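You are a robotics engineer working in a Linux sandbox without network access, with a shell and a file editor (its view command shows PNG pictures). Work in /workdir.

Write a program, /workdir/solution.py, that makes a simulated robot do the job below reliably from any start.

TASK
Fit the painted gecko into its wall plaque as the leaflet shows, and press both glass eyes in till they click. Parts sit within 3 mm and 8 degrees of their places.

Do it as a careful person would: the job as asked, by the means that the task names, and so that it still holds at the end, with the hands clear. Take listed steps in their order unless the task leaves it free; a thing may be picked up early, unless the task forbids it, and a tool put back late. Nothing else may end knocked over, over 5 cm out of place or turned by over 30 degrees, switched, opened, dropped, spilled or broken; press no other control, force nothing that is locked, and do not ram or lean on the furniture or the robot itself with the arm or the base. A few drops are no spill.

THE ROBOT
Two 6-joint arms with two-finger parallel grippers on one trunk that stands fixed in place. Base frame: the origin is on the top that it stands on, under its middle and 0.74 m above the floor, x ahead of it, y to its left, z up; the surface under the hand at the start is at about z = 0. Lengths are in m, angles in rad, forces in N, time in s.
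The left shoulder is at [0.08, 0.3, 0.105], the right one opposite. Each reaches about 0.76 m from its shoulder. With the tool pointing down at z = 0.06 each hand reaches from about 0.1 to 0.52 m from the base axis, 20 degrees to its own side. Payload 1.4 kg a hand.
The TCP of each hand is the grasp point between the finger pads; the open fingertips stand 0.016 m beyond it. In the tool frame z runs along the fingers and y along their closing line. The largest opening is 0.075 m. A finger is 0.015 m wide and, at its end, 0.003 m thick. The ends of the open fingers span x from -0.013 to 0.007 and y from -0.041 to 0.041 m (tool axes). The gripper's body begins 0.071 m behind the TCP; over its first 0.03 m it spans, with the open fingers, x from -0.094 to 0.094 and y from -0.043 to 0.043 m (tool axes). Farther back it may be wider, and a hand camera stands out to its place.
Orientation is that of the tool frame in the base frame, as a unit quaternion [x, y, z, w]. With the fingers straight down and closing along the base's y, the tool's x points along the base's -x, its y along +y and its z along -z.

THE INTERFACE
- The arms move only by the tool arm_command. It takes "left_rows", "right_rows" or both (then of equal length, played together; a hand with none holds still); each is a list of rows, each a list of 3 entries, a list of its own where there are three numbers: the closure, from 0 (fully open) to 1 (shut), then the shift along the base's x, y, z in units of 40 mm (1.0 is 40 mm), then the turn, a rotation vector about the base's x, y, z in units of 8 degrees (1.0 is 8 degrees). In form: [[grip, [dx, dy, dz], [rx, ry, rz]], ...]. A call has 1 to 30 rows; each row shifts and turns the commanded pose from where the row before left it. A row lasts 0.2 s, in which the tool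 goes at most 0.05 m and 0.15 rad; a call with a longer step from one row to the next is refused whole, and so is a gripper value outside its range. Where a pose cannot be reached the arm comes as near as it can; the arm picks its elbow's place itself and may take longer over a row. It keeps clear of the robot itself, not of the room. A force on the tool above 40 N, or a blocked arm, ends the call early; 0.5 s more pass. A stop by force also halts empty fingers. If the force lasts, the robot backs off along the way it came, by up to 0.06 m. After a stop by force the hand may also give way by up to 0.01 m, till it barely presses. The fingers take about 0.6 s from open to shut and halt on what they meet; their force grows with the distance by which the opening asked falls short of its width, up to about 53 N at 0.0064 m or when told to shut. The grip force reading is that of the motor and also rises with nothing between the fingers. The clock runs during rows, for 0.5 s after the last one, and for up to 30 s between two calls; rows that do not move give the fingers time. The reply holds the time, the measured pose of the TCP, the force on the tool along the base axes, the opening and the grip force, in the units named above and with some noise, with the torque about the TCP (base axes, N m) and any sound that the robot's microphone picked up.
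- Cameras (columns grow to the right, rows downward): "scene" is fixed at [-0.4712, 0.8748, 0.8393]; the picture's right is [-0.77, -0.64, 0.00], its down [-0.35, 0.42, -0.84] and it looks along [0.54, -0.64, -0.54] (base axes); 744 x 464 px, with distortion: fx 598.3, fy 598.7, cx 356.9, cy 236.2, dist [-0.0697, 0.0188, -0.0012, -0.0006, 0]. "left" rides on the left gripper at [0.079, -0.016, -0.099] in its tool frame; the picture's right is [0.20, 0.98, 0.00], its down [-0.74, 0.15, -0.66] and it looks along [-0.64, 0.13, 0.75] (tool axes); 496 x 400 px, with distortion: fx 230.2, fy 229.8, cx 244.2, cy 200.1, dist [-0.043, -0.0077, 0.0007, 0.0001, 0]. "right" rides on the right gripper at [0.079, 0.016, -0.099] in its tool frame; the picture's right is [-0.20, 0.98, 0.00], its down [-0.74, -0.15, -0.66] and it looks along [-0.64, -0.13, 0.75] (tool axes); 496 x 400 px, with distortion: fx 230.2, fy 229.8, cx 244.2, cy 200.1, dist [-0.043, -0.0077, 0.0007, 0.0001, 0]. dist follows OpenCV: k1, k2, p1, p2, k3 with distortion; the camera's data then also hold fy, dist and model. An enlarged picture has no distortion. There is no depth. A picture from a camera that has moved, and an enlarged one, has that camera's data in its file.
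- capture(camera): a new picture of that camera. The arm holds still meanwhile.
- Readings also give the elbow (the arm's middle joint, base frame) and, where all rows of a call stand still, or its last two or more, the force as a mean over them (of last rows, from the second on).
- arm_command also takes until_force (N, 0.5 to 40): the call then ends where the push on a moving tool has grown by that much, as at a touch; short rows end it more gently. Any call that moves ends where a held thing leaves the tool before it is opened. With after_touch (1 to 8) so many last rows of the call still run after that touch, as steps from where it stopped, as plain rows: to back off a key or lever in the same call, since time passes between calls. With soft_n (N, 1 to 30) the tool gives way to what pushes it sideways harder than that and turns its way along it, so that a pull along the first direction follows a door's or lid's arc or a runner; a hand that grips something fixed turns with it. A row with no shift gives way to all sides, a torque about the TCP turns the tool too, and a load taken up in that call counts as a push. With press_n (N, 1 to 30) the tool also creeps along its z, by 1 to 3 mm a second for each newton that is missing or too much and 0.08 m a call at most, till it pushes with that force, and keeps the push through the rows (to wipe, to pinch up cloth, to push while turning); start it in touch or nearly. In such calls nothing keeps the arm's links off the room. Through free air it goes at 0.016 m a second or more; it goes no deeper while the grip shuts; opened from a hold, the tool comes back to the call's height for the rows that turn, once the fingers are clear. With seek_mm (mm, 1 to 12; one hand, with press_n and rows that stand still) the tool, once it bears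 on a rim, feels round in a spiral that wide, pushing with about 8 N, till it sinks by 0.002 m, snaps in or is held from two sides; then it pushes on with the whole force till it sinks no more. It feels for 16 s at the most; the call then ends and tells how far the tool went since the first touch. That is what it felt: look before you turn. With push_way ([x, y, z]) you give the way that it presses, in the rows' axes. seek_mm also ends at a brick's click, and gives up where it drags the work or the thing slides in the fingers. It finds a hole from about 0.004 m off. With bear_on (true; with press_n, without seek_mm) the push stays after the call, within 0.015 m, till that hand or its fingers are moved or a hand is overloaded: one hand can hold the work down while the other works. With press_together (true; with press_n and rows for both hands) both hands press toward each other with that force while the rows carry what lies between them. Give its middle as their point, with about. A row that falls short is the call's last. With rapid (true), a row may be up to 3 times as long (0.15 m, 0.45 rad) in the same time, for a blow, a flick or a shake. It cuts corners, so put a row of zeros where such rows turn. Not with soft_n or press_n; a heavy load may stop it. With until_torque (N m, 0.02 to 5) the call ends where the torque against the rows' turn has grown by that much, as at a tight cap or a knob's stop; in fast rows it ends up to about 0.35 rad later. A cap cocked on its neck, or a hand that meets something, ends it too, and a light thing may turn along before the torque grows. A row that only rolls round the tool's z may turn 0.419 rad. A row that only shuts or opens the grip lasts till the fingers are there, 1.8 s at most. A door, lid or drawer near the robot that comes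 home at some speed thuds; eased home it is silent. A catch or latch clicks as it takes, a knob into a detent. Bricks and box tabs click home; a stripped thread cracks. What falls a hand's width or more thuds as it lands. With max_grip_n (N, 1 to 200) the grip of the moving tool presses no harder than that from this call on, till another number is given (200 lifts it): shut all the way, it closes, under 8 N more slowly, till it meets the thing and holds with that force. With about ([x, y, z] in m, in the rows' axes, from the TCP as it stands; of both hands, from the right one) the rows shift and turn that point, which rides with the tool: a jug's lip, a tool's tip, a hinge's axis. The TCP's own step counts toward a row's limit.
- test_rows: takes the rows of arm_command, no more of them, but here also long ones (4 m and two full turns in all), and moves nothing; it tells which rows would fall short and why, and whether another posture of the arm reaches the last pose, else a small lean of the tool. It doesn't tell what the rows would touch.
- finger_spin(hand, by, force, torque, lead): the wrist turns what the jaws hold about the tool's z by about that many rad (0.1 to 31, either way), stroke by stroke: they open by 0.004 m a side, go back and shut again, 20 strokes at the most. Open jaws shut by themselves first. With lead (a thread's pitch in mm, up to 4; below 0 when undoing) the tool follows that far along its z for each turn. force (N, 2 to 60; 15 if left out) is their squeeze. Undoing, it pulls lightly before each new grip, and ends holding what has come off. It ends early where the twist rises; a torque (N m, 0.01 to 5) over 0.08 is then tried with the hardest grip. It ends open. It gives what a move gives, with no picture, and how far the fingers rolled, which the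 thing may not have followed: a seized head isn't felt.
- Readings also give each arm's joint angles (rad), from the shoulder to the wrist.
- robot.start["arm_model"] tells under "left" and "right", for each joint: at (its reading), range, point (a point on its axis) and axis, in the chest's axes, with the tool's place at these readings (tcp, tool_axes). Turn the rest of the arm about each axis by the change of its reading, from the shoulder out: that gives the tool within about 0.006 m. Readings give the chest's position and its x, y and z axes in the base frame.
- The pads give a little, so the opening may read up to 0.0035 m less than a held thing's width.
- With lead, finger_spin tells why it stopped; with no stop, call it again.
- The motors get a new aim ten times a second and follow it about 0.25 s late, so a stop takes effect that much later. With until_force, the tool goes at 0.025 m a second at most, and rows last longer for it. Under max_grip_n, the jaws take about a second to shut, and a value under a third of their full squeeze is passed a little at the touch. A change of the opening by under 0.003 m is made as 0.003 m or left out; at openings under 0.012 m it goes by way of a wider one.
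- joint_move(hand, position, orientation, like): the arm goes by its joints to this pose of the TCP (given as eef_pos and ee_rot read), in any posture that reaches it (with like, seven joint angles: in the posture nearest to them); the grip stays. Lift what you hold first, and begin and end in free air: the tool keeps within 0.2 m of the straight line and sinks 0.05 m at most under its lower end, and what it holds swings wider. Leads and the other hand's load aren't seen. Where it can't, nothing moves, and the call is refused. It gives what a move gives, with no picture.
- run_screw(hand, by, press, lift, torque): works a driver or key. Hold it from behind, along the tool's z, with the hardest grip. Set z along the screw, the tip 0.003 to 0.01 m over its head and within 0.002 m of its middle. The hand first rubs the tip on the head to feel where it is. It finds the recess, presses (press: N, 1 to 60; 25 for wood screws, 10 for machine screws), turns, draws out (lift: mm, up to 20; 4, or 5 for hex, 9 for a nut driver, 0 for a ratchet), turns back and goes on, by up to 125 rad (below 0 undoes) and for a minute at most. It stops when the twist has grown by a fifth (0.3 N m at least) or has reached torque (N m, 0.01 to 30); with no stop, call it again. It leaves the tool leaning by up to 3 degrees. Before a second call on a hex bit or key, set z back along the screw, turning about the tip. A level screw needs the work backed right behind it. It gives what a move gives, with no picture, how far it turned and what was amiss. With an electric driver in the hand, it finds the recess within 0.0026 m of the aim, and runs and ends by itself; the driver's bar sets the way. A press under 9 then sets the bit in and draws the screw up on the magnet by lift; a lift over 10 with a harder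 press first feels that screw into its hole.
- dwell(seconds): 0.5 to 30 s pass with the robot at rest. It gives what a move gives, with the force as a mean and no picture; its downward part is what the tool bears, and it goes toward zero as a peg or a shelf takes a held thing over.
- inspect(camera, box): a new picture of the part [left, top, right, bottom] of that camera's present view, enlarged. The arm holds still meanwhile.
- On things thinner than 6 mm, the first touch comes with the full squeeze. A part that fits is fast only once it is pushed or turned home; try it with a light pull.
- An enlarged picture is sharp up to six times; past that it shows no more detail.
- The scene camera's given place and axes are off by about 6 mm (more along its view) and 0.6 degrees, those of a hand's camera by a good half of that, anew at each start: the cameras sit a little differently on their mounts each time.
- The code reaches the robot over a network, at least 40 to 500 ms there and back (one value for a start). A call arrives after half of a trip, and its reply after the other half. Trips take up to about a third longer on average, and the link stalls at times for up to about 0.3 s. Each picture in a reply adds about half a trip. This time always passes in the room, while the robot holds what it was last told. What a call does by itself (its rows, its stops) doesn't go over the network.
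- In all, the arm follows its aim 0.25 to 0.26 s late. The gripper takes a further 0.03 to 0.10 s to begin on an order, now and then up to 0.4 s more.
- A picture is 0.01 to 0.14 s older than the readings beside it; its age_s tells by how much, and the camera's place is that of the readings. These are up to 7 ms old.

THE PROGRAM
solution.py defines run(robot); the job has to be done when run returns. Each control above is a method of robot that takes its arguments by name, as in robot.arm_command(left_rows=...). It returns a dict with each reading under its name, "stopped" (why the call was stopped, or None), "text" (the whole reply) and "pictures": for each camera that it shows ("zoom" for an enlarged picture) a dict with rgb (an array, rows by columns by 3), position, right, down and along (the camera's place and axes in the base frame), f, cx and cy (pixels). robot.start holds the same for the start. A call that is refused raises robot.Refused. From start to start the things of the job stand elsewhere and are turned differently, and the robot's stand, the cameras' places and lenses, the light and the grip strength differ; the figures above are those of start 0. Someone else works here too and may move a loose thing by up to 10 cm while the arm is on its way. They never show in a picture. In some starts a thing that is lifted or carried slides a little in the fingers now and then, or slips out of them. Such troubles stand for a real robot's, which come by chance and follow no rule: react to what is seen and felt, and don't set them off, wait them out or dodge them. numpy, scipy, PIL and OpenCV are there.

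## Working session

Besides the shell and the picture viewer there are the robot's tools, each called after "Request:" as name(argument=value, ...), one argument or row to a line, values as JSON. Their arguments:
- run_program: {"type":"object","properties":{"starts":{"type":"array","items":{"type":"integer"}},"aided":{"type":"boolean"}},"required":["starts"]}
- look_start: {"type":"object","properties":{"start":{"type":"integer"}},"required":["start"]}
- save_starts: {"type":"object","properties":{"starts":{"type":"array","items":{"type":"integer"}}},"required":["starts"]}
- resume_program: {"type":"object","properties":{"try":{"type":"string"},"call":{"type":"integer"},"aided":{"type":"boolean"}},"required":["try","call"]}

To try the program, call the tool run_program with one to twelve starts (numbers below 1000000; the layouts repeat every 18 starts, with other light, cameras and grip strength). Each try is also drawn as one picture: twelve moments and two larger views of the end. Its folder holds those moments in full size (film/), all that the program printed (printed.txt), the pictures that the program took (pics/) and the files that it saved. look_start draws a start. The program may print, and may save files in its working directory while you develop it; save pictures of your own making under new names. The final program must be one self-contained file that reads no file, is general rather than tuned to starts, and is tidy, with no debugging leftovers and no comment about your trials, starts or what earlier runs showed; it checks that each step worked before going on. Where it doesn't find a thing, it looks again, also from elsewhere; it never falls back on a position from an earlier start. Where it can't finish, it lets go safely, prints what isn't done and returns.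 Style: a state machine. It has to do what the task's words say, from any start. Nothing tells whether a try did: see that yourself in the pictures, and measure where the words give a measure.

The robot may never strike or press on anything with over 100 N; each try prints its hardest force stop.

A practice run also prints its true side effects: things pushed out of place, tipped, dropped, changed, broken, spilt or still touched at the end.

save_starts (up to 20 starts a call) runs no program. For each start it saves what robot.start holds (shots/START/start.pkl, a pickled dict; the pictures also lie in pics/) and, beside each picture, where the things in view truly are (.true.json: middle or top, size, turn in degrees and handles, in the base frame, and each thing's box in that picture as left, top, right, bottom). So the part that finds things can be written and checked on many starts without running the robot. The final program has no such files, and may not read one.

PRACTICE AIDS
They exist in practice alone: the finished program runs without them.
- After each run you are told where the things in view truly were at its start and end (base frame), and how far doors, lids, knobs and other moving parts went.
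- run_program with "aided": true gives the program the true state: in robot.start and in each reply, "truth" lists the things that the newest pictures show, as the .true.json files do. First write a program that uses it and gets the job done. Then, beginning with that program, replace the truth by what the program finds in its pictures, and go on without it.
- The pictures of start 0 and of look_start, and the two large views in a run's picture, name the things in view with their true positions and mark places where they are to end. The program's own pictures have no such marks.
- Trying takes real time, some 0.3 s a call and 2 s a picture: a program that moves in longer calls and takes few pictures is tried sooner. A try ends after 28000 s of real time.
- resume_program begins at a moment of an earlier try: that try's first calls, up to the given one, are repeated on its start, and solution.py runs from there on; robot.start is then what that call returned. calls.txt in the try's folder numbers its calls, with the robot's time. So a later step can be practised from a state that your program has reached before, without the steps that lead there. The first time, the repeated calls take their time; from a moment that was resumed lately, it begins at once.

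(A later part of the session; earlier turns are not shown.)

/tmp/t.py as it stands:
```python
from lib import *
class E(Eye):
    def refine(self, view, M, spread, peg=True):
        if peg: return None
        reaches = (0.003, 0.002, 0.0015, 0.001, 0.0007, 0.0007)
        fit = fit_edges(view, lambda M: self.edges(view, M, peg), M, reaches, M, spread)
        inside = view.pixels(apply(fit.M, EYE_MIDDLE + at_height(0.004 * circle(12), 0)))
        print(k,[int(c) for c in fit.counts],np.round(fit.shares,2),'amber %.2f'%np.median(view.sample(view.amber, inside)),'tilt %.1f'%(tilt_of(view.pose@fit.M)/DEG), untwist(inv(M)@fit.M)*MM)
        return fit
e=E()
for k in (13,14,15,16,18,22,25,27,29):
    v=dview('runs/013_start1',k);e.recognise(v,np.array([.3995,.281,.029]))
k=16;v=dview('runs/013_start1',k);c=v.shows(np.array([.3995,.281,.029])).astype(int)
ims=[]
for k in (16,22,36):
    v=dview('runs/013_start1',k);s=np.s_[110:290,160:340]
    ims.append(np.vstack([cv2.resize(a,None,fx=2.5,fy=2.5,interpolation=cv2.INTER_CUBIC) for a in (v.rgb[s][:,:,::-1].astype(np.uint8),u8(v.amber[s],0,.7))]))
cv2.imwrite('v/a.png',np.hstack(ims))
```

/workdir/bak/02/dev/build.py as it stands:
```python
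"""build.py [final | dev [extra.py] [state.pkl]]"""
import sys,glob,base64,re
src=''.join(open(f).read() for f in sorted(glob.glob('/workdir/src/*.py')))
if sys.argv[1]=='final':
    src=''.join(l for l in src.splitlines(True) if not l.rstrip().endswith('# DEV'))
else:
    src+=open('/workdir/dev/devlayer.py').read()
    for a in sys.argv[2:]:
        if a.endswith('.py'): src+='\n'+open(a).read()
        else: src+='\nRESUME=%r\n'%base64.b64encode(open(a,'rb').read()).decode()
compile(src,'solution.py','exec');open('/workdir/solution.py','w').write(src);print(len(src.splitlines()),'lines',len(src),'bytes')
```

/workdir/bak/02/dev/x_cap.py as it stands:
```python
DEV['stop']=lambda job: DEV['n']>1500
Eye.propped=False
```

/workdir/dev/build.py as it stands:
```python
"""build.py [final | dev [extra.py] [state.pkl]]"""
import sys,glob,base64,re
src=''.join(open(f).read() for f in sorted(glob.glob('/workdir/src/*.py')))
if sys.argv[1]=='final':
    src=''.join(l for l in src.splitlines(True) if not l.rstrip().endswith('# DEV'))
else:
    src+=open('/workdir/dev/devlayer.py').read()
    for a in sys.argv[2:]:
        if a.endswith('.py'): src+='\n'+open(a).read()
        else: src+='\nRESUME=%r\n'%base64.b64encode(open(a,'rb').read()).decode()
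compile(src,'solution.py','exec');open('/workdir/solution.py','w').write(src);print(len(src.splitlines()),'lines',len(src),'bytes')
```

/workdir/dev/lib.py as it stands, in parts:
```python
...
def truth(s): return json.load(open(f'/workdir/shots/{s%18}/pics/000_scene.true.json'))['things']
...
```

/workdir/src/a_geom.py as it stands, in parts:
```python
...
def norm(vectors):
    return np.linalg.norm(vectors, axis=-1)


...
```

```bash
cd /workdir; cat src/a_geom.py src/c_view.py; cat dev/lib.py dev/ed.py dev/selfdata.py dev/t.py
```

```text
"""Fit the painted gecko into its wall plaque and press both glass eyes in."""

import copy
import itertools
import re
from collections import Counter
from dataclasses import dataclass
from enum import Enum, auto
from functools import cached_property

import cv2
import numpy as np
from scipy import ndimage
from scipy.optimize import least_squares
from scipy.spatial import KDTree
from scipy.spatial.transform import Rotation


# --------------------------------------------------------------------------------------
# Poses are 4 x 4 matrices, or stacks of them
# --------------------------------------------------------------------------------------

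UP = np.array([0.0, 0.0, 1.0])
DOWN = np.diag([-1.0, 1.0, -1.0])  # the tool's axes with the fingers straight down
DEG = np.pi / 180


def pose(rotation=np.eye(3), position=(0, 0, 0)):
    stack = np.broadcast_shapes(np.shape(rotation)[:-2], np.shape(position)[:-1])
    result = np.zeros(stack + (4, 4))
    result[..., :3, :3], result[..., :3, 3], result[..., 3, 3] = rotation, position, 1
    return result


def rot(vector):
    return cv2.Rodrigues(np.asarray(vector, float))[0]


def rot_about(axis, angle):
    i, j = (axis + 1) % 3, (axis + 2) % 3
    result = np.zeros(np.shape(angle) + (3, 3))
    result[..., axis, axis] = 1
    result[..., i, i] = result[..., j, j] = np.cos(angle)
    result[..., j, i], result[..., i, j] = np.sin(angle), -np.sin(angle)
    return result


def rot_x(angle):
    return rot_about(0, angle)


def rot_y(angle):
    return rot_about(1, angle)


def rot_z(angle):
    return rot_about(2, angle)


def rotvec(T):
    return Rotation.from_matrix(T[..., :3, :3]).as_rotvec()


def inv(T):
    back = np.swapaxes(T[..., :3, :3], -1, -2)
    return pose(back, -(back @ T[..., :3, 3:])[..., 0])


def apply(T, points):
    """Points moved by one pose, or a list of points moved by each of a stack of poses."""
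    origin = T[:3, 3] if T.ndim == 2 else T[..., None, :3, 3]
    return np.asarray(points) @ np.swapaxes(T[..., :3, :3], -1, -2) + origin


def twist(x):
    """The pose that a shift x[:3] and a rotation vector x[3:] make."""
    return pose(rot(x[3:6]), x[:3])


def untwist(T):
    return np.concatenate([T[..., :3, 3], rotvec(T)], -1)


def shifted(T, shift):
    return pose(T[..., :3, :3], T[..., :3, 3] + shift)


def raised(T, height):
    return shifted(T, height * UP)


def flat_pose(x, y, z, yaw):
    return pose(rot_z(yaw), (x, y, z))


def levelled(T):
    return pose(rot_z(yaw_of(T)), T[:3, 3])


def yaw_of(T):
    return np.arctan2(T[..., 1, 0] - T[..., 0, 1], T[..., 0, 0] + T[..., 1, 1])


def tilt_of(T):
    return np.arccos(np.clip(T[..., 2, 2], -1, 1))


def apart(A, B):
    """The distance and the angle between two poses."""
    return norm(A[:3, 3] - B[:3, 3]), norm(rotvec(inv(A) @ B))


def norm(vectors):
    return np.linalg.norm(vectors, axis=-1)


def unit(vectors):
    return vectors / (norm(vectors)[..., None] + 1e-12)


def swing(start, end):
    """The smallest rotation that turns one unit vector onto another."""
    axis = np.cross(start, end)
    return rot(unit(axis) * np.arctan2(norm(axis), np.dot(start, end)))


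def at_height(points, z):
    return np.c_[points, np.full(len(points), z)]


def grid(*axes):
    return np.array(list(itertools.product(*axes)), float)


CUBE = grid(*[(-1, 1)] * 3)


def circle(count):
    angles = np.arange(count) * 2 * np.pi / count
    return np.c_[np.cos(angles), np.sin(angles)]


def rectangle(length, width):
    return np.array([[1, 1], [-1, 1], [-1, -1], [1, -1]]) * (length / 2, width / 2)


def along_outline(polygon, spacing):
    """Evenly spread points on a counter-clockwise polygon, and their outward normals."""
    sides = np.roll(polygon, -1, 0) - polygon
    ends = np.cumsum(norm(sides))
    stations = np.arange(spacing / 2, ends[-1], spacing)
    side = np.searchsorted(ends, stations)
    tangents = unit(sides[side])
    points = polygon[side] + sides[side] - tangents * (ends[side] - stations)[:, None]
    return points, np.c_[tangents[:, 1], -tangents[:, 0]]


def depth_inside(polygon, points):
    """How far points lie inside a polygon; below zero outside."""
    contour = polygon.astype(np.float32)
    return np.array([cv2.pointPolygonTest(contour, (float(x), float(y)), True) for x, y in points])


def filled(polygon, spacing):
    """A grid of points that covers a polygon."""
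    points = grid(*map(np.arange, polygon.min(0), polygon.max(0), (spacing, spacing)))
    return points[depth_inside(polygon, points) >= 0]


def yaws(count):
    return pose(rot_z(np.arange(count) * 2 * np.pi / count))


# --------------------------------------------------------------------------------------
# Pictures, and fitting known edges to them
# --------------------------------------------------------------------------------------

def blur(image, sigma):
    return cv2.GaussianBlur(image, (0, 0), sigma)


class View:
    """One picture with its lens and the camera's pose in the base frame."""

    def __init__(self, picture):
        self.rgb = picture["rgb"].astype(np.float32)
        self.size = np.array(self.rgb.shape[1::-1])
        self.focal = np.array([picture["f"], picture.get("fy", picture["f"])])
        self.centre = np.array([picture["cx"], picture["cy"]])
        self.dist = np.array(picture.get("dist", np.zeros(5)), float)
        u, _, v = np.linalg.svd(np.c_[picture["right"], picture["down"], picture["along"]])
        self.pose = pose(u @ v, picture["position"])
        self.hidden = np.zeros(self.rgb.shape[:2], np.uint8)  # where the robot or the leaflet is
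        self.others = np.zeros_like(self.hidden)  # where the things are that are not looked for
        red, green, blue = np.moveaxis(blur(self.rgb, 0.6), 2, 0)
        self.red = red
        self.leaf, self.warm = green - red, red - blue
        self.green = (green - np.maximum(red, blue)) / (red + green + blue + 40)
        self.amber = (red - blue) / (red + blue + 30)

    def pixels(self, points):
        """Where points in the camera's frame show."""
        depth = np.maximum(points[..., 2], 1e-3)
        x, y = points[..., 0] / depth, points[..., 1] / depth
        if self.dist.any():
            k1, k2, p1, p2, k3 = self.dist
            r = np.minimum(x * x + y * y, 3.0)
            x, y = (x * k + 2 * p1 * x * y + p2 * (r + 2 * x * x),
                    y * k + 2 * p2 * x * y + p1 * (r + 2 * y * y))
        return np.clip(np.stack([x, y], -1) * self.focal + self.centre, -9000, 9000)

    def shows(self, points):
        """Where points in the base frame show."""
        return self.pixels(apply(inv(self.pose), points))

    @staticmethod
    def faces(M):
        """Whether a pose in the camera's frame is before the lens."""
        return M[2, 3] > 0.3 * norm(M[:3, 3])

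    def rays(self, pixels):
        """Unit directions in the camera's frame through pixels."""
        pixels = np.asarray(pixels, float)
        ideal = (pixels.reshape(-1, 1, 2) - self.centre) / self.focal
        ideal = cv2.undistortPoints(ideal, np.eye(3), self.dist)[:, 0]
        return unit(at_height(ideal, 1.0)).reshape(pixels.shape[:-1] + (3,))

    def on_level(self, pixels, z):
        """The points at a height in the base frame that pixels show."""
        rays = self.rays(pixels) @ self.pose[:3, :3].T
        run = (z - self.pose[2, 3]) / np.minimum(rays[..., 2], -1e-3)
        return self.pose[:3, 3] + rays * run[..., None]

    @staticmethod
    def sample(image, pixels):
        flat = pixels.reshape(-1, 2)
        values = ndimage.map_coordinates(image, flat.T[::-1], order=1, mode="nearest")
        return values.reshape(pixels.shape[:-1])

    def open_at(self, pixels, hidden=None, border=2):
        """Which pixels lie in the picture with nothing known in front of them."""
        hidden = self.hidden if hidden is None else hidden
        inside = ((pixels >= border) & (pixels <= self.size - 1 - border)).all(-1)
        index = np.clip(np.rint(pixels).astype(int), 0, self.size - 1)
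        return inside & (hidden[index[..., 1], index[..., 0]] == 0)

    def fill_hull(self, mask, points):
        points = points[points[:, 2] > 0.01]
        if len(points) < 3:
            return
        hull = cv2.convexHull(self.pixels(points).astype(np.float32))
        cv2.fillConvexPoly(mask, np.rint(hull).astype(np.int32), 1)

    def fill_prism(self, mask, M, outline, bottom, top):
        """Draw an upright prism that has the pose M in the camera's frame."""
        if M[2, 3] < 0.5 * norm(M[:3, 3]):
            return
        low, high = (np.rint(self.pixels(apply(M, at_height(outline, z)))).astype(np.int32)
                     for z in (bottom, top))
        cv2.fillPoly(mask, [high], 1)
        for wall in np.stack([low, np.roll(low, -1, 0), np.roll(high, -1, 0), high], 1):
            cv2.fillConvexPoly(mask, wall, 1)


class Edges:
    """Points on a thing's edges: across each, along its normal, a channel rises."""

    def __init__(self, points, tangents, normals, channel, contrast, sigma, hidden=None):
        self.points, self.tangents, self.normals = points, tangents, normals
        self.channel, self.contrast, self.sigma, self.hidden = channel, contrast, sigma, hidden

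    def measure(self, view, M, reach):
        """Look across each open point; give the points, their directions, the finds and hits."""
        seen = apply(M, self.points)
        here = view.pixels(seen)
        along = unit(view.pixels(apply(M, self.points + 1e-4 * self.tangents)) - here)
        across = np.c_[along[:, 1], -along[:, 0]]
        step = view.pixels(apply(M, self.points + 1e-4 * self.normals)) - here
        across *= np.sign((across * step).sum(1))[:, None]
        keep = (seen[:, 2] > 0.02) & view.open_at(here, self.hidden)
        keep &= view.open_at(here + 2 * across, self.hidden)
        keep &= view.open_at(here - 2 * across, self.hidden)
        if not keep.any():
            return self.points[keep], across[keep], here[keep], np.zeros(0, bool)
        here, across = here[keep], across[keep]
        span = np.clip(reach * view.focal[0] / seen[keep, 2], 1.5, 40)
        offsets = np.arange(-np.ceil(span.max()) - 3, np.ceil(span.max()) + 3.1, 0.5)
        line = here[:, None] + offsets[:, None] * across[:, None]
        profile = view.sample(self.channel, line)
        rise = ndimage.gaussian_filter1d(profile, 1.6, axis=1, order=1, mode="nearest") * 6
        nearness = np.where(abs(offsets) <= span[:, None], 1 - 0.5 * (offsets / span[:, None]) ** 2, 0)
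        peaks = (rise >= np.roll(rise, 1, 1)) & (rise > np.roll(rise, -1, 1))
        merit = rise * nearness * peaks * view.open_at(line, self.hidden)
        best = np.clip(merit.argmax(1), 1, len(offsets) - 2)
        rows = np.arange(len(best))
        before, peak, after = (rise[rows, best + k] for k in (-1, 0, 1))
        fraction = np.clip(0.5 * (after - before) / (2 * peak - before - after + 1e-9), -1, 1)
        found = here + (offsets[best] + 0.5 * fraction)[:, None] * across
        return self.points[keep], across, found, (merit[rows, best] > 0) & (peak > self.contrast)


class Fit:
    """A thing's pose in the camera's frame, its weight, and how well each kind of edge agrees."""

    def __init__(self, M, information, counts, shares):
        self.M, self.information, self.counts, self.shares = M, information, counts, shares
        self.count = int(sum(counts))
        self.share = np.dot(counts, shares) / max(self.count, 1)


def fit_edges(view, edges_at, M, reaches, prior, spread):
    """Refine the pose M on the edges that edges_at(M) lists, held loosely to a prior pose."""
    stiffness = np.diag(1 / np.asarray(spread, float) ** 2) if np.ndim(spread) == 1 else spread
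    for reach in reaches:
        groups = edges_at(M)
        measured = [group.measure(view, M, reach) for group in groups]
        points, across, found, hits = (np.concatenate(column) for column in zip(*measured))
        kinds = np.concatenate([np.full(len(m[0]), i) for i, m in enumerate(measured)])
        sigma = np.array([group.sigma for group in groups])[kinds]
        if hits.sum() < 6:
            return Fit(M, np.zeros((6, 6)), [0] * len(groups), [0] * len(groups))
        for softness in (1.0, 0.6, 0.4, 0.4):
            seen = apply(M, points)
            scale = view.focal[0] / seen[:, 2]
            error = ((view.pixels(seen) - found) * across).sum(1)
            slope = np.c_[across, -(across * seen[:, :2]).sum(1) / seen[:, 2]] * scale[:, None]
            slope = slope @ M[:3, :3]
            jacobian = np.c_[slope, np.cross(points, slope)]
            cutoff = np.maximum(1.6 * softness * reach * scale, 3 * sigma)
            weight = hits * np.maximum(1 - (error / cutoff) ** 2, 0) ** 2 / sigma ** 2
            information = (jacobian.T * weight) @ jacobian
            pull = (jacobian.T * weight) @ error + stiffness @ untwist(inv(prior) @ M)
            M = M @ twist(-np.linalg.solve(information + stiffness, pull))
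    agrees = hits & (abs(error) < np.maximum(0.0005 * scale, 0.8))
    counts = [(kinds == i).sum() for i in range(len(groups))]
    shares = [agrees[kinds == i].sum() / max(count, 1) for i, count in enumerate(counts)]
    return Fit(M, information, counts, shares)


def score_poses(view, image, poses, probes, weights):
    """For many poses in the camera's frame, the weighted sum of an image at a thing's probes."""
    padded = np.pad(np.where(view.hidden > 0, 0, image), 1).astype(np.float32)
    scores = []
    for chunk in np.array_split(poses.astype(np.float32), 1 + len(poses) * len(probes) // 500000):
        seen = probes.astype(np.float32) @ chunk[:, :3, :3].transpose(0, 2, 1) + chunk[:, None, :3, 3]
        index = np.clip(view.pixels(seen) + 1.5, 0, view.size + 1).astype(np.int32)
        scores.append(padded[index[..., 1], index[..., 0]] @ weights)
    return np.concatenate(scores)


def slid_poses(M, reach, step, turns=(0.0,), axes=None):
    """The pose M shifted over a grid and turned, within its own level or that of given axes."""
    axes = M[:3, :3] if axes is None else axes
    run = np.arange(-round(reach / step), round(reach / step) + 1) * step
    shifts = at_height(np.stack(np.meshgrid(run, run), -1).reshape(-1, 2), 0) @ axes.T
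    poses = np.array([pose(rot(axes[:, 2] * turn) @ M[:3, :3], M[:3, 3]) for turn in turns])
    poses = np.repeat(poses[:, None], len(shifts), 1)
    poses[:, :, :3, 3] += shifts
    return poses.reshape(-1, 4, 4)
import glob,sys,pickle,json,time
sys.path.insert(0,'/workdir/dev')
from load import readpic,load
from mont import mont
for _f in sorted(glob.glob('/workdir/src/*.py')): exec(compile(open(_f).read(),_f,'exec'))
exec(open('/workdir/dev/devlayer.py').read())
np.set_printoptions(precision=3,suppress=True,linewidth=170)
def truth(s): return json.load(open(f'/workdir/shots/{s%18}/pics/000_scene.true.json'))['things']
def tpose(t): return pose(rot_z(t['yaw']*DEG),t['centre'])
MM=np.array([1e3]*3+[1/DEG]*3)
def pics(run):
    n=lambda f:int(f.split('/')[-1].split('_')[0]);fs=sorted(glob.glob(run+'/pics/*.png'),key=n)
    return [f for f in fs if n(f)>n(fs[0])]
def dview(run,k):
    d=pickle.load(open(glob.glob(f'{run}/dbg/{k:03d}_*.pkl')[0],'rb'));v=View(readpic(pics(run)[d['pic']-1]));v.pose=d['pose']
    v.hidden,v.others=(np.unpackbits(d[k])[:v.hidden.size].reshape(v.hidden.shape) for k in('hidden','others'));return v
def state(f):
    job,n=Unpick(io.BytesIO(zlib.decompress(open(f,'rb').read()))).load();return migrate(job)
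def u8(a,lo,hi): return cv2.cvtColor(np.clip((a-lo)/(hi-lo)*255,0,255).astype(np.uint8),cv2.COLOR_GRAY2BGR)
import glob
def _f(f): return '/workdir/'+f if '/' in f else glob.glob('/workdir/src/'+f+'*')[0]
def sub(f,a,b):
    f=_f(f);s=open(f).read();assert s.count(a)==1,(f,a,s.count(a));open(f,'w').write(s.replace(a,b))
def between(f,a,b,new):
    f=_f(f);s=open(f).read();assert s.count(a)==1,(f,a,s.count(a));i=s.index(a);j=s.index(b,i+len(a)) if b else len(s);open(f,'w').write(s[:i]+new+s[j:])
from lib import *
import re
job=state('runs/020_start10/state/0430_CHOOSE.pkl') if glob.glob('runs/020_start10/state/0430_CHOOSE.pkl') else None
W=job.world
D=pickle.load(open('runs/021_start10/self.pkl','rb'))
hands={h.name:h for h in W.hands}
free=[];hit=[]
for name,path,text in D:
    h=hands[name];m=re.search(r'short: row (\d+)',text)
    if m and "robot's body" not in text: continue
    k=int(m.group(1))-1 if m else len(path)
    free+=[(name,T) for T in path[max(k-2,0):k]]
    if m and k>8: hit.append((name,path[k],path[k-1],float(re.search(r'short by ([\d.]+)',text).group(1))))
from selfdata import *
Mi=np.diag([1,-1,1,1.]);L=hands['left']
mir=lambda n,T: T if n=='left' else Mi@T@Mi
B=np.array([mir(n,P) for n,T,P,s in hit]);F=np.array([mir(n,T) for n,T in free])[::2]
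def frames(T):
    q=L.solve(T);return inv(pose(rot_z(q[:,0])@rot_y(q[:,1]),L.chain(q)[0][0]))@T,inv(pose(rot_z(q[:,0]),np.tile(L.base,(len(q),1))))@T
def box(p,c,h):
    q=abs(p-c)-h;return norm(np.maximum(q,0))+np.minimum(q.max(-1),0)
def cyl(p,c,r,top):
    q=np.stack([norm(p[...,:2]-c)-r,p[...,2]-top],-1);return norm(np.maximum(q,0))+np.minimum(q.max(-1),0)
N=17
def dist(x,T,full=False):
    T,U,Y=T;S=x[N:].reshape(-1,4);b=x[:N];p=apply(T,S[:,:3]);p[...,1]=abs(p[...,1]);u=apply(U,S[:,:3]);y=apply(Y,S[:,:3])
    d=np.stack([box(p,np.array([b[0]-.1,.3,b[2]-.2]),np.array([.1,b[1],.2])),box(p,np.array([b[3]-.1,0,b[4]-.2]),np.array([.1,b[5],.2])),cyl(p,np.array([b[6],0]),b[7],b[8]),
      norm(u-np.stack([0*u[...,0]+b[9],0*u[...,0],np.clip(u[...,2],b[10],.264)],-1))-b[11],cyl(y,np.array([b[12],0]),b[13],b[14]),cyl(p,np.array([.06,.3]),b[15],b[16])],-1)-S[:,3,None]
    return d if full else d.min((1,2))
Bf=(B,*frames(B));Ff=(F,*frames(F))
def res(x,x0): return np.r_[dist(x,Bf)-.002,np.minimum(dist(x,Ff),0),(x-x0)*.05]
best=None
for seed in range(5):
    rng=np.random.default_rng(seed)
    S=np.array([(0,.04,0,.015),(0,-.04,0,.015),(-.07,.025,-.085,.03),(-.07,-.025,-.085,.03),(-.02,.035,-.06,.03),(-.02,-.035,-.06,.03),(.079,-.016,-.1,.03),(-.044,0,-.16,.05),(-.044,0,-.22,.05),(.05,0,-.09,.03),(-.03,.06,-.085,.03),(-.03,-.06,-.085,.03)])
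    x0=np.r_[.1,.045,.06,.06,.1,.3,0,.04,.6,0,0,.04,0.01,.05,.13,.05,.12,(S+rng.normal(0,.006*(seed>0),S.shape)).ravel()]
    r=least_squares(res,x0,args=(x0,),loss='soft_l1',f_scale=.002,x_scale=.01,max_nfev=40)
    e=dist(r.x,Bf)-.002;print(seed,r.cost,np.percentile(e,[1,5,25,50,75,95,99])*1e3,np.percentile(dist(r.x,Ff),[0,1,5])*1e3,flush=True)
    if best is None or r.cost<best.cost: best=r
x=best.x;print(x[:N]);d=dist(x,Bf,True);k=d.reshape(len(d),-1).argmin(1)
for i,s in enumerate(x[N:].reshape(-1,4)): print(s*1e3,[int((k==i*6+j).sum()) for j in range(6)])
pickle.dump(x,open('dev/selffit.pkl','wb'))
e=dist(x,Bf)
for i in np.argsort(-abs(e))[:12]: print(round(e[i]*1e3),B[i,:3,3],B[i,:3,2],B[i,:3,0],hands['left'].solve(B[i]),divmod(k[i],6))
```

```bash
cd /workdir; python3 dev/build.py dev dev/x_cap.py; cat dev/x_cap.py; cat dev/lay.py | head -40; python3 dev/lay.py 2>&1 | head -80; ls runs; ls dev
```

```text
2587 lines 128885 bytes
DEV['stop']=lambda job: DEV['n']>1500
from lib import *
from t_names import LONG
ims=[]
for s in range(18):
    im=np.full((420,700,3),255,np.uint8)
    P=lambda p:np.rint(np.c_[350-p[:,1]*520,400-p[:,0]*520]).astype(np.int32)
    for t in truth(s):
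        T=tpose(t);n=t['name']
        if n in LONG: cv2.fillPoly(im,[P(apply(T,at_height(Part(LONG[n]).outline,0)))],(0,140,0) if t['tilt']<3 else (0,0,220))
        elif n=='glass eye': cv2.circle(im,tuple(P(T[None,:3,3])[0].tolist()),5,(0,140,255) if t['tilt']<20 else (255,0,0),-1)
        else:
            cv2.polylines(im,[P(apply(T,at_height(rectangle(*t['size'][:2]),0)))],True,(0,0,0))
            if 'plaque' in n: cv2.polylines(im,[P(apply(T,at_height(RECESS,0)))],True,(0,0,0))
    for y in(.3,-.3,0): cv2.circle(im,tuple(P(np.array([[.06*(y!=0),y]]))[0].tolist()),20,(99,99,99),-1)
    ims.append(im)
mont(ims,3,600,'v/lay.png',list(range(18)))
002_start1
003_start8
004_start13
004_start2
005_start12
005_start4
006_start13
007_start1
007_start6
008_start1
008_start4
009_start1
010_start1
010_start6
011_start1
011_start6
012_start1
012_start2
013_start1
014_start1
015_start1
016_start0
016_start3
016_start4
016_start5
017_start4
018_start4
019_start0
019_start3
019_start5
019_start6
020_start10
020_start11
020_start12
020_start7
020_start8
020_start9
021_start10
G.pkl
an1.pkl
an1.py
an2.py
an3.py
an4.py
an5.py
an6.py
an7.py
an8.py
an9.py
ba.pkl
base0.py
build.py
crop.py
devlayer.py
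e1.py
ed.py
exp1.py
exp2.py
exp3.py
exp4.py
fing1.py
fing2.py
gen_model.py
grasps.py
kin0.py
lay.py
lib.py
load.py
mk1.py
mk2.py
mk3.py
mk4.py
mk5.py
mk6.py
model.pkl
mont.py
q.py
recess.pkl
self.pkl
selfdata.py
selffit.pkl
t.py
t_cover.py
t_eye.py
t_eye2.py
t_eyemodel.py
t_held.py
t_mount.py
t_names.py
t_parts.py
t_plan.py
t_plq.py
t_table.py
views.pkl
x_cap.py
x_eyes.py
x_seek.py
x_self.py
x_self2.py
x_stop.py
x_tap.py
x_v.py
```

View /workdir/v/lay.png

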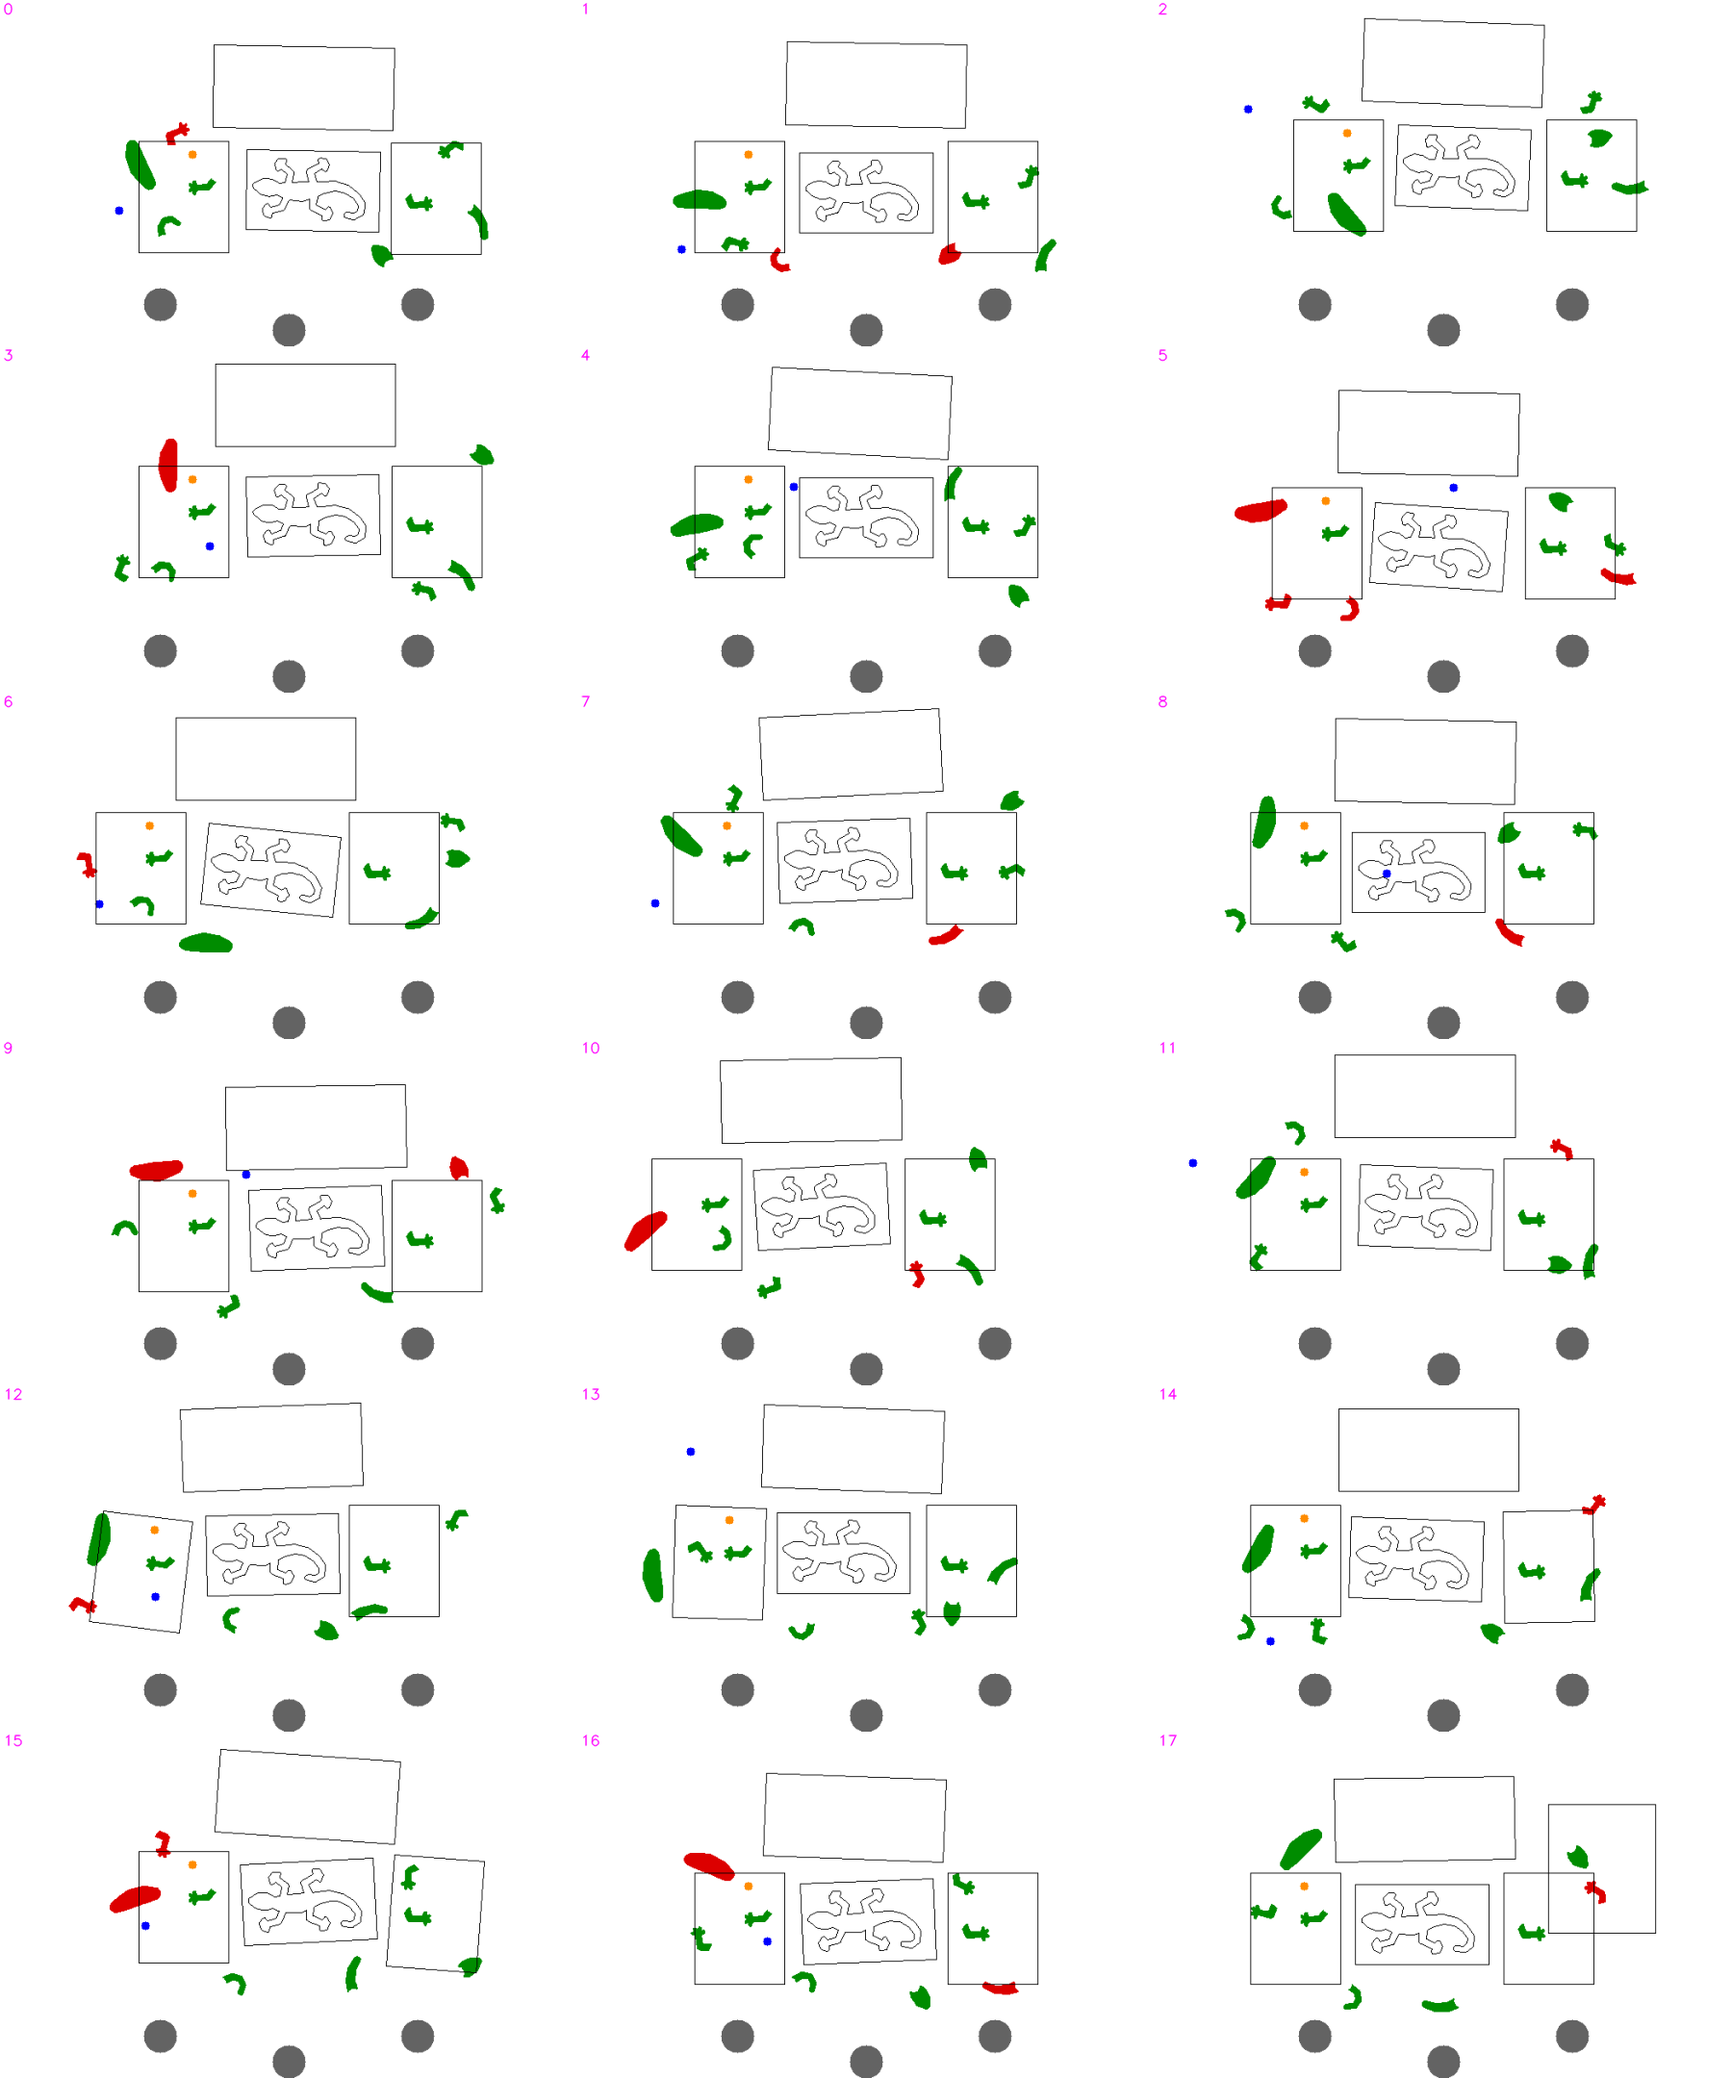

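```bash
cd /workdir; cat > dev/q.py <<'E'
from lib import *
for s in range(18):
    out=[]
    for t in truth(s):
        c=np.array(t['centre']);n=t['name']
        if 'plaque' in n or 'leaflet' in n or 'board' in n or 'card' in n: continue
        d=min(norm(c[:2]-(.06,.3)),norm(c[:2]-(.06,-.3)))
        if d<.16 or d>.46 or (t['tilt']>3):
            out.append('%s(%.3f,%.3f,%.3f) d%.2f y%.0f t%.0f'%(n[:14],*c,d,t['yaw'],t['tilt']))
    print(s,' | '.join(out))
E
python3 dev/q.py; cat dev/t_plan.py; cat dev/devlayer.py
```

```text
0 gecko head(0.175,-0.214,0.008) d0.14 y-130 t0 | right hind leg(0.458,0.260,0.014) d0.40 y-96 t14 | glass eye(0.279,0.397,0.006) d0.24 y-8 t88
1 gecko head(0.175,-0.194,0.016) d0.16 y-43 t17 | curled tail pi(0.162,0.198,0.014) d0.14 y155 t14 | right hind leg(0.200,0.305,0.018) d0.14 y-136 t0 | glass eye(0.189,0.430,0.006) d0.18 y-39 t88
2 right front le(0.532,-0.343,0.008) d0.47 y-159 t0 | right hind leg(0.528,0.298,0.008) d0.47 y32 t0 | glass eye(0.515,0.455,0.006) d0.48 y-99 t88
3 gecko body(0.493,0.282,0.018) d0.43 y176 t9 | gecko head(0.516,-0.452,0.008) d0.48 y65 t0 | right front le(0.198,-0.313,0.008) d0.14 y-59 t0 | glass eye(0.304,0.184,0.016) d0.27 y64 t88
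4 gecko head(0.189,-0.352,0.008) d0.14 y-135 t0 | glass eye(0.442,0.170,0.006) d0.40 y-31 t88
5 gecko body(0.384,0.425,0.015) d0.35 y-82 t7 | thick tail pie(0.233,-0.407,0.017) d0.20 y92 t13 | curled tail pi(0.158,0.222,0.014) d0.13 y-75 t13 | right hind leg(0.173,0.386,0.015) d0.14 y56 t21 | glass eye(0.441,-0.024,0.006) d0.47 y109 t88
6 right hind leg(0.368,0.471,0.013) d0.35 y156 t12 | glass eye(0.277,0.442,0.016) d0.26 y-13 t88
7 thick tail pie(0.203,-0.185,0.012) d0.18 y131 t14 | right hind leg(0.522,0.310,0.008) d0.46 y125 t0 | glass eye(0.278,0.493,0.006) d0.29 y-150 t88
8 thick tail pie(0.211,-0.153,0.015) d0.21 y64 t90 | right hind leg(0.190,0.234,0.008) d0.15 y11 t0 | glass eye(0.348,0.133,0.016) d0.33 y4 t88
9 gecko body(0.461,0.309,0.013) d0.40 y-87 t16 | gecko head(0.468,-0.394,0.012) d0.42 y-150 t13 | thick tail pie(0.178,-0.206,0.008) d0.15 y82 t0 | glass eye(0.454,0.100,0.006) d0.44 y-77 t88
10 gecko body(0.326,0.518,0.015) d0.34 y129 t9 | right front le(0.222,-0.116,0.016) d0.25 y-116 t16 | right hind leg(0.191,0.226,0.008) d0.15 y78 t0
11 curled tail pi(0.553,0.349,0.008) d0.50 y-26 t0 | right front le(0.511,-0.274,0.013) d0.45 y-72 t12 | glass eye(0.481,0.584,0.006) d0.51 y-43 t88
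12 right hind leg(0.256,0.480,0.014) d0.27 y-145 t12 | glass eye(0.276,0.312,0.016) d0.22 y86 t88
13 glass eye(0.616,0.409,0.006) d0.57 y177 t88
14 right front le(0.492,-0.350,0.014) d0.43 y-175 t13 | right hind leg(0.197,0.291,0.008) d0.14 y-36 t0 | glass eye(0.174,0.403,0.006) d0.15 y-93 t88
15 gecko body(0.383,0.360,0.017) d0.33 y106 t9 | right hind leg(0.507,0.295,0.015) d0.45 y138 t12 | glass eye(0.318,0.334,0.016) d0.26 y4 t88
16 gecko body(0.460,0.364,0.014) d0.41 y65 t13 | thick tail pie(0.173,-0.312,0.015) d0.11 y102 t35 | glass eye(0.281,0.231,0.016) d0.23 y26 t88
17 curled tail pi(0.151,0.215,0.008) d0.12 y-72 t0 | right front le(0.395,-0.353,0.017) d0.34 y-79 t28
from lib import *
from t_names import LONG
class FakeLink:
    def __init__(s): s.readings=pickle.load(open('shots/0/start.pkl','rb'))
class W:
    def things(s): return s.parts+s.eyes
def world(s,rng):
    w=W();l=FakeLink();w.hands=[Hand(l,'left'),Hand(l,'right')];w.parts=[Part(n) for n in SHAPES];w.eyes=[];w.plaque=Plaque(w.parts);w.head=w.parts[1];w.boards=[];w.suspects=[];w.setbacks=[];w.holders=[]
    for h in w.hands: h.errors[:6]=rng.normal(0,.025,6)
    for t in truth(s):
        T=tpose(t);n=t['name']
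        if n in LONG: next(p for p in w.parts if p.name==LONG[n]).pose=T
        elif n=='glass eye':
            e=Eye(w.parts[1]);w.eyes.append(e)
            if t['tilt']<20: e.pose=pose(position=(*t['centre'][:2],.018));w.holders.append(e.pose[:3,3])
            else: e.pose=flat_pose(*t['centre'][:2],t['foot_top_z'][0],t['yaw']*DEG+np.pi)@Eye.resting
        elif 'plaque' in n: w.plaque.pose=T
        elif 'gecko board' in n: w.boards.append(T)
        elif 'leaflet' in n: w.leaflet=flat_pose(*t['centre'][:2],0,(t['yaw']+90)*DEG)@pose(position=(-.0965,0,0))
    return w
def desc(m):
    z=m.grip.tool[:3,:3]
    return '%s%s c%.1f lean%.0f gap%.0f'%(m.hand.name[0],'F' if m.final else 's(%.2f,%.2f)'%tuple(m.goal[:2,3]),m.cost,np.arcsin(m.pick[2,0])/DEG,m.gap*1e3)
if __name__=='__main__':
  rng=np.random.default_rng(1)
  for s in map(int,sys.argv[1:]):
    w=world(s,rng);out=[];t0=time.time();free=[0,1]
    for th in w.parts+sorted(w.eyes,key=lambda e:e.standing()):
        o=[]
        for k in range(4):
            if isinstance(th,Eye): seats=np.concatenate([w.parts[1].pose@pose(position=SOCKETS[i])@yaws(24) for i in free])
            else: seats=(w.plaque.pose@th.place)[None]
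            m=Planner(w,th,seats).plan()
            if m is None: o.append('NONE');break
            o.append(desc(m));th.pose=m.goal
            if m.final:
                if isinstance(th,Eye): free.remove(int(norm(apply(w.parts[1].pose,SOCKETS)-m.goal[:3,3]).argmin()))
                break
        out.append(th.name[:1]+th.name.split()[-2][:1]*1 if ' ' in th.name else th.name);out[-1]+=': '+' > '.join(o)
    print(s,'%.1fs'%(time.time()-t0),' | '.join(out),flush=True)


# ---- dev layer
import pickle, time, io, os, base64, traceback, zlib
np.set_printoptions(precision=4, suppress=True, linewidth=200)
MM = np.array([1e3] * 3 + [1 / DEG] * 3)
RESUME = None
DEV = dict(n=0, pics=0, log=[], out=None, job=None, t=0, truth=None, stop=None, k=0)
LONG={'body':'gecko body','head':'gecko head','thick tail':'thick tail piece','curled tail':'curled tail piece'}
def _s(a):
    if isinstance(a, (list, tuple)) and len(a) and isinstance(a[0], (float, np.floating)): a = np.array(a)
    if isinstance(a, np.ndarray) and a.dtype.kind == 'f':
        return '[' + ' '.join(('%.4f' if abs(a).max() < .7 and len(a.ravel()) == 3 else '%.2f') % v for v in a.ravel()) + ']'
    if isinstance(a, (list, tuple)): return '[' + ' '.join(_s(v) for v in a) + ']'
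    return '%.4f' % a if isinstance(a, (float, np.floating)) else str(a)
def note(*a, loud=False):
    line = '%d t%.0f ' % (DEV['n'], DEV['t']) + ' '.join(_s(v) for v in a)
    if loud: print(line)
    if DEV['out']: DEV['out'].write(line + '\n'); DEV['out'].flush()
def describe(m):
    return '%s %s c%.1f lean%.0f w%.0f gap%.0f' % (m.hand.name, 'final' if m.final else 'stop(%.2f,%.2f)' % tuple(m.goal[:2, 3]) if m.goal is not None else 'none', m.cost, np.arcsin(m.pick[2, 0]) / DEG if m.pick is not None else 0, m.grip.width * 1e3, m.gap * 1e3)
def show(view, thing, fit, text=''):
    if not DEV['out']: return
    if not hasattr(view, 'im'):
        view.im = view.rgb[:, :, ::-1].astype(np.uint8).copy(); view.lines = 0; DEV['k'] += 1; view.file = 'dbg/%03d_c%d' % (DEV['k'], DEV['n'])
        pickle.dump(dict(pose=view.pose, pic=view.number, hidden=np.packbits(view.hidden), others=np.packbits(view.others)), open(view.file + '.pkl', 'wb'))
        cv2.drawContours(view.im, cv2.findContours(view.hidden, cv2.RETR_LIST, cv2.CHAIN_APPROX_SIMPLE)[0], -1, (0, 0, 255), 1)
    name = getattr(thing, 'name', 'plaque' if thing else '')
    M = fit.M if fit else None if thing is None or thing.pose is None else inv(view.pose) @ thing.pose
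    line = lambda p, c: cv2.polylines(view.im, [np.rint(p * 8).astype(np.int32)], True, c if fit else (0, 255, 255), 1, cv2.LINE_AA, 3)
    if M is not None:
        if isinstance(thing, Eye):
            for P in (GLASS, PEG, PUPIL): line(cv2.convexHull(view.pixels(apply(M, P)).astype(np.float32)), (255, 0, 0))
        elif isinstance(thing, Part): line(view.pixels(apply(M, at_height(thing.outline, HALF))), (255, 0, 255))
        else: line(view.pixels(apply(M, at_height(RECESS, HALF))), (255, 255, 0))
    label = '%s %s %s' % (name, _s(np.array(fit.shares, float)[:2]) if fit else 'NONE', text); view.lines += 1
    cv2.putText(view.im, label, (3, 16 + 16 * view.lines), 0, .5, (255, 0, 0), 1, cv2.LINE_AA)
    cv2.imwrite(view.file + '.jpg', view.im)
    W = view.pose @ M if M is not None else None
    note('  saw' if fit else '  MISS', view.file[4:7], label, *([W[:3, 3], 'yaw %.1f tilt %.1f' % (yaw_of(W) / DEG, tilt_of(W) / DEG), fit.counts[:3]] if fit else []))
_init = View.__init__
def _view_init(self, picture):
    _init(self, picture); self.number = DEV['pics']
View.__init__ = _view_init
class Recorder:
    def __init__(s, robot): s.robot, s.start, s.Refused = robot, robot.start, robot.Refused
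    def __getattr__(s, name):
        def call(**kw):
            r = getattr(s.robot, name)(**kw); DEV['n'] += 1; DEV['t'] = r.get('time_s', DEV['t'])
            if name in ('capture', 'inspect'): DEV['pics'] += 1
            if 'truth' in r: DEV['truth'] = r['truth']
            DEV['log'].append(dict(n=DEV['n'], name=name, kw=kw, reply={k: v for k, v in r.items() if k != 'pictures'}))
            heard = [l for l in r['text'].split('\n') if 'heard' in l.lower()]
            if heard: note('HEARD', heard, loud=True)
            return r
        return call
class Pick(pickle.Pickler):
    def persistent_id(s, o):
        if isinstance(o, type) and globals().get(o.__name__) is o and o.__module__ == Job.__module__: return o.__name__
        if isinstance(o, Recorder): return 'robot'
        if isinstance(o, np.ndarray) and o.size > 60000: return 'none'
class Unpick(pickle.Unpickler):
    def persistent_load(s, k): return DEV.get('robot') if k == 'robot' else None if k == 'none' else globals()[k]
def checkpoint(job):
    note('==', job.state.name, getattr(job.thing, 'name', ''))
    if not DEV['out']: return
    b = io.BytesIO(); Pick(b).dump((job, DEV['n'])); open('state/%04d_%s.pkl' % (DEV['n'], job.state.name), 'wb').write(zlib.compress(b.getvalue()))
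    if DEV['stop'] and DEV['stop'](job): raise StopIteration
def dev_run(robot):
    os.makedirs('dbg', exist_ok=True); os.makedirs('state', exist_ok=True); DEV['out'] = open('log.txt', 'w'); t0 = time.time()
    rec = DEV['robot'] = Recorder(robot)
    try:
        if RESUME:
            job, DEV['n'] = Unpick(io.BytesIO(zlib.decompress(base64.b64decode(RESUME)))).load()
        else: job = Job(rec)
        DEV["job"] = migrate(job)
        globals().get('experiment', Job.run)(job)
    except StopIteration: pass
    except Exception:
        note(traceback.format_exc(), loud=True)
    pickle.dump(DEV['log'], open('log.pkl', 'wb'))
    w = DEV['job'].world
    note('end: calls', DEV['n'], 'pics', DEV['pics'], 'real %.0f' % (time.time() - t0), 'attempts', [DEV['job'].attempts[t] for t in w.things()], loud=True)
    note('errors', *[h.errors[k:k+6] * (MM if k else 1 / DEG) for h in w.hands for k in (0, 6, 12)], 'leaflet', None if w.leaflet is None else w.leaflet[:3, 3], 'boards', [b[:3, 3] for b in w.boards])
def report(w):
    T = DEV['robot'].start.get('truth')
    note('furniture', None if w.leaflet is None else w.leaflet[:3, 3], [np.r_[b[:2, 3] * 1e3, yaw_of(b) / DEG] for b in w.boards], 'plaque', w.plaque.pose[:3, 3], yaw_of(w.plaque.pose) / DEG)
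    for t in w.things(): note('  known', t.name, None if t.pose is None else t.pose[:3, 3], None if t.pose is None else round(tilt_of(t.pose) / DEG))
def _eye_state(self, d):
    if 'pose' in d: d['loose_pose'] = d.pop('pose')
    self.__dict__.update(d)
Eye.__setstate__ = _eye_state
def migrate(job):
    for e in job.world.eyes: e.head = job.world.head; e.__dict__.setdefault('presses', 0)
    job.world.__dict__.setdefault('bearing', None)
    return job
```

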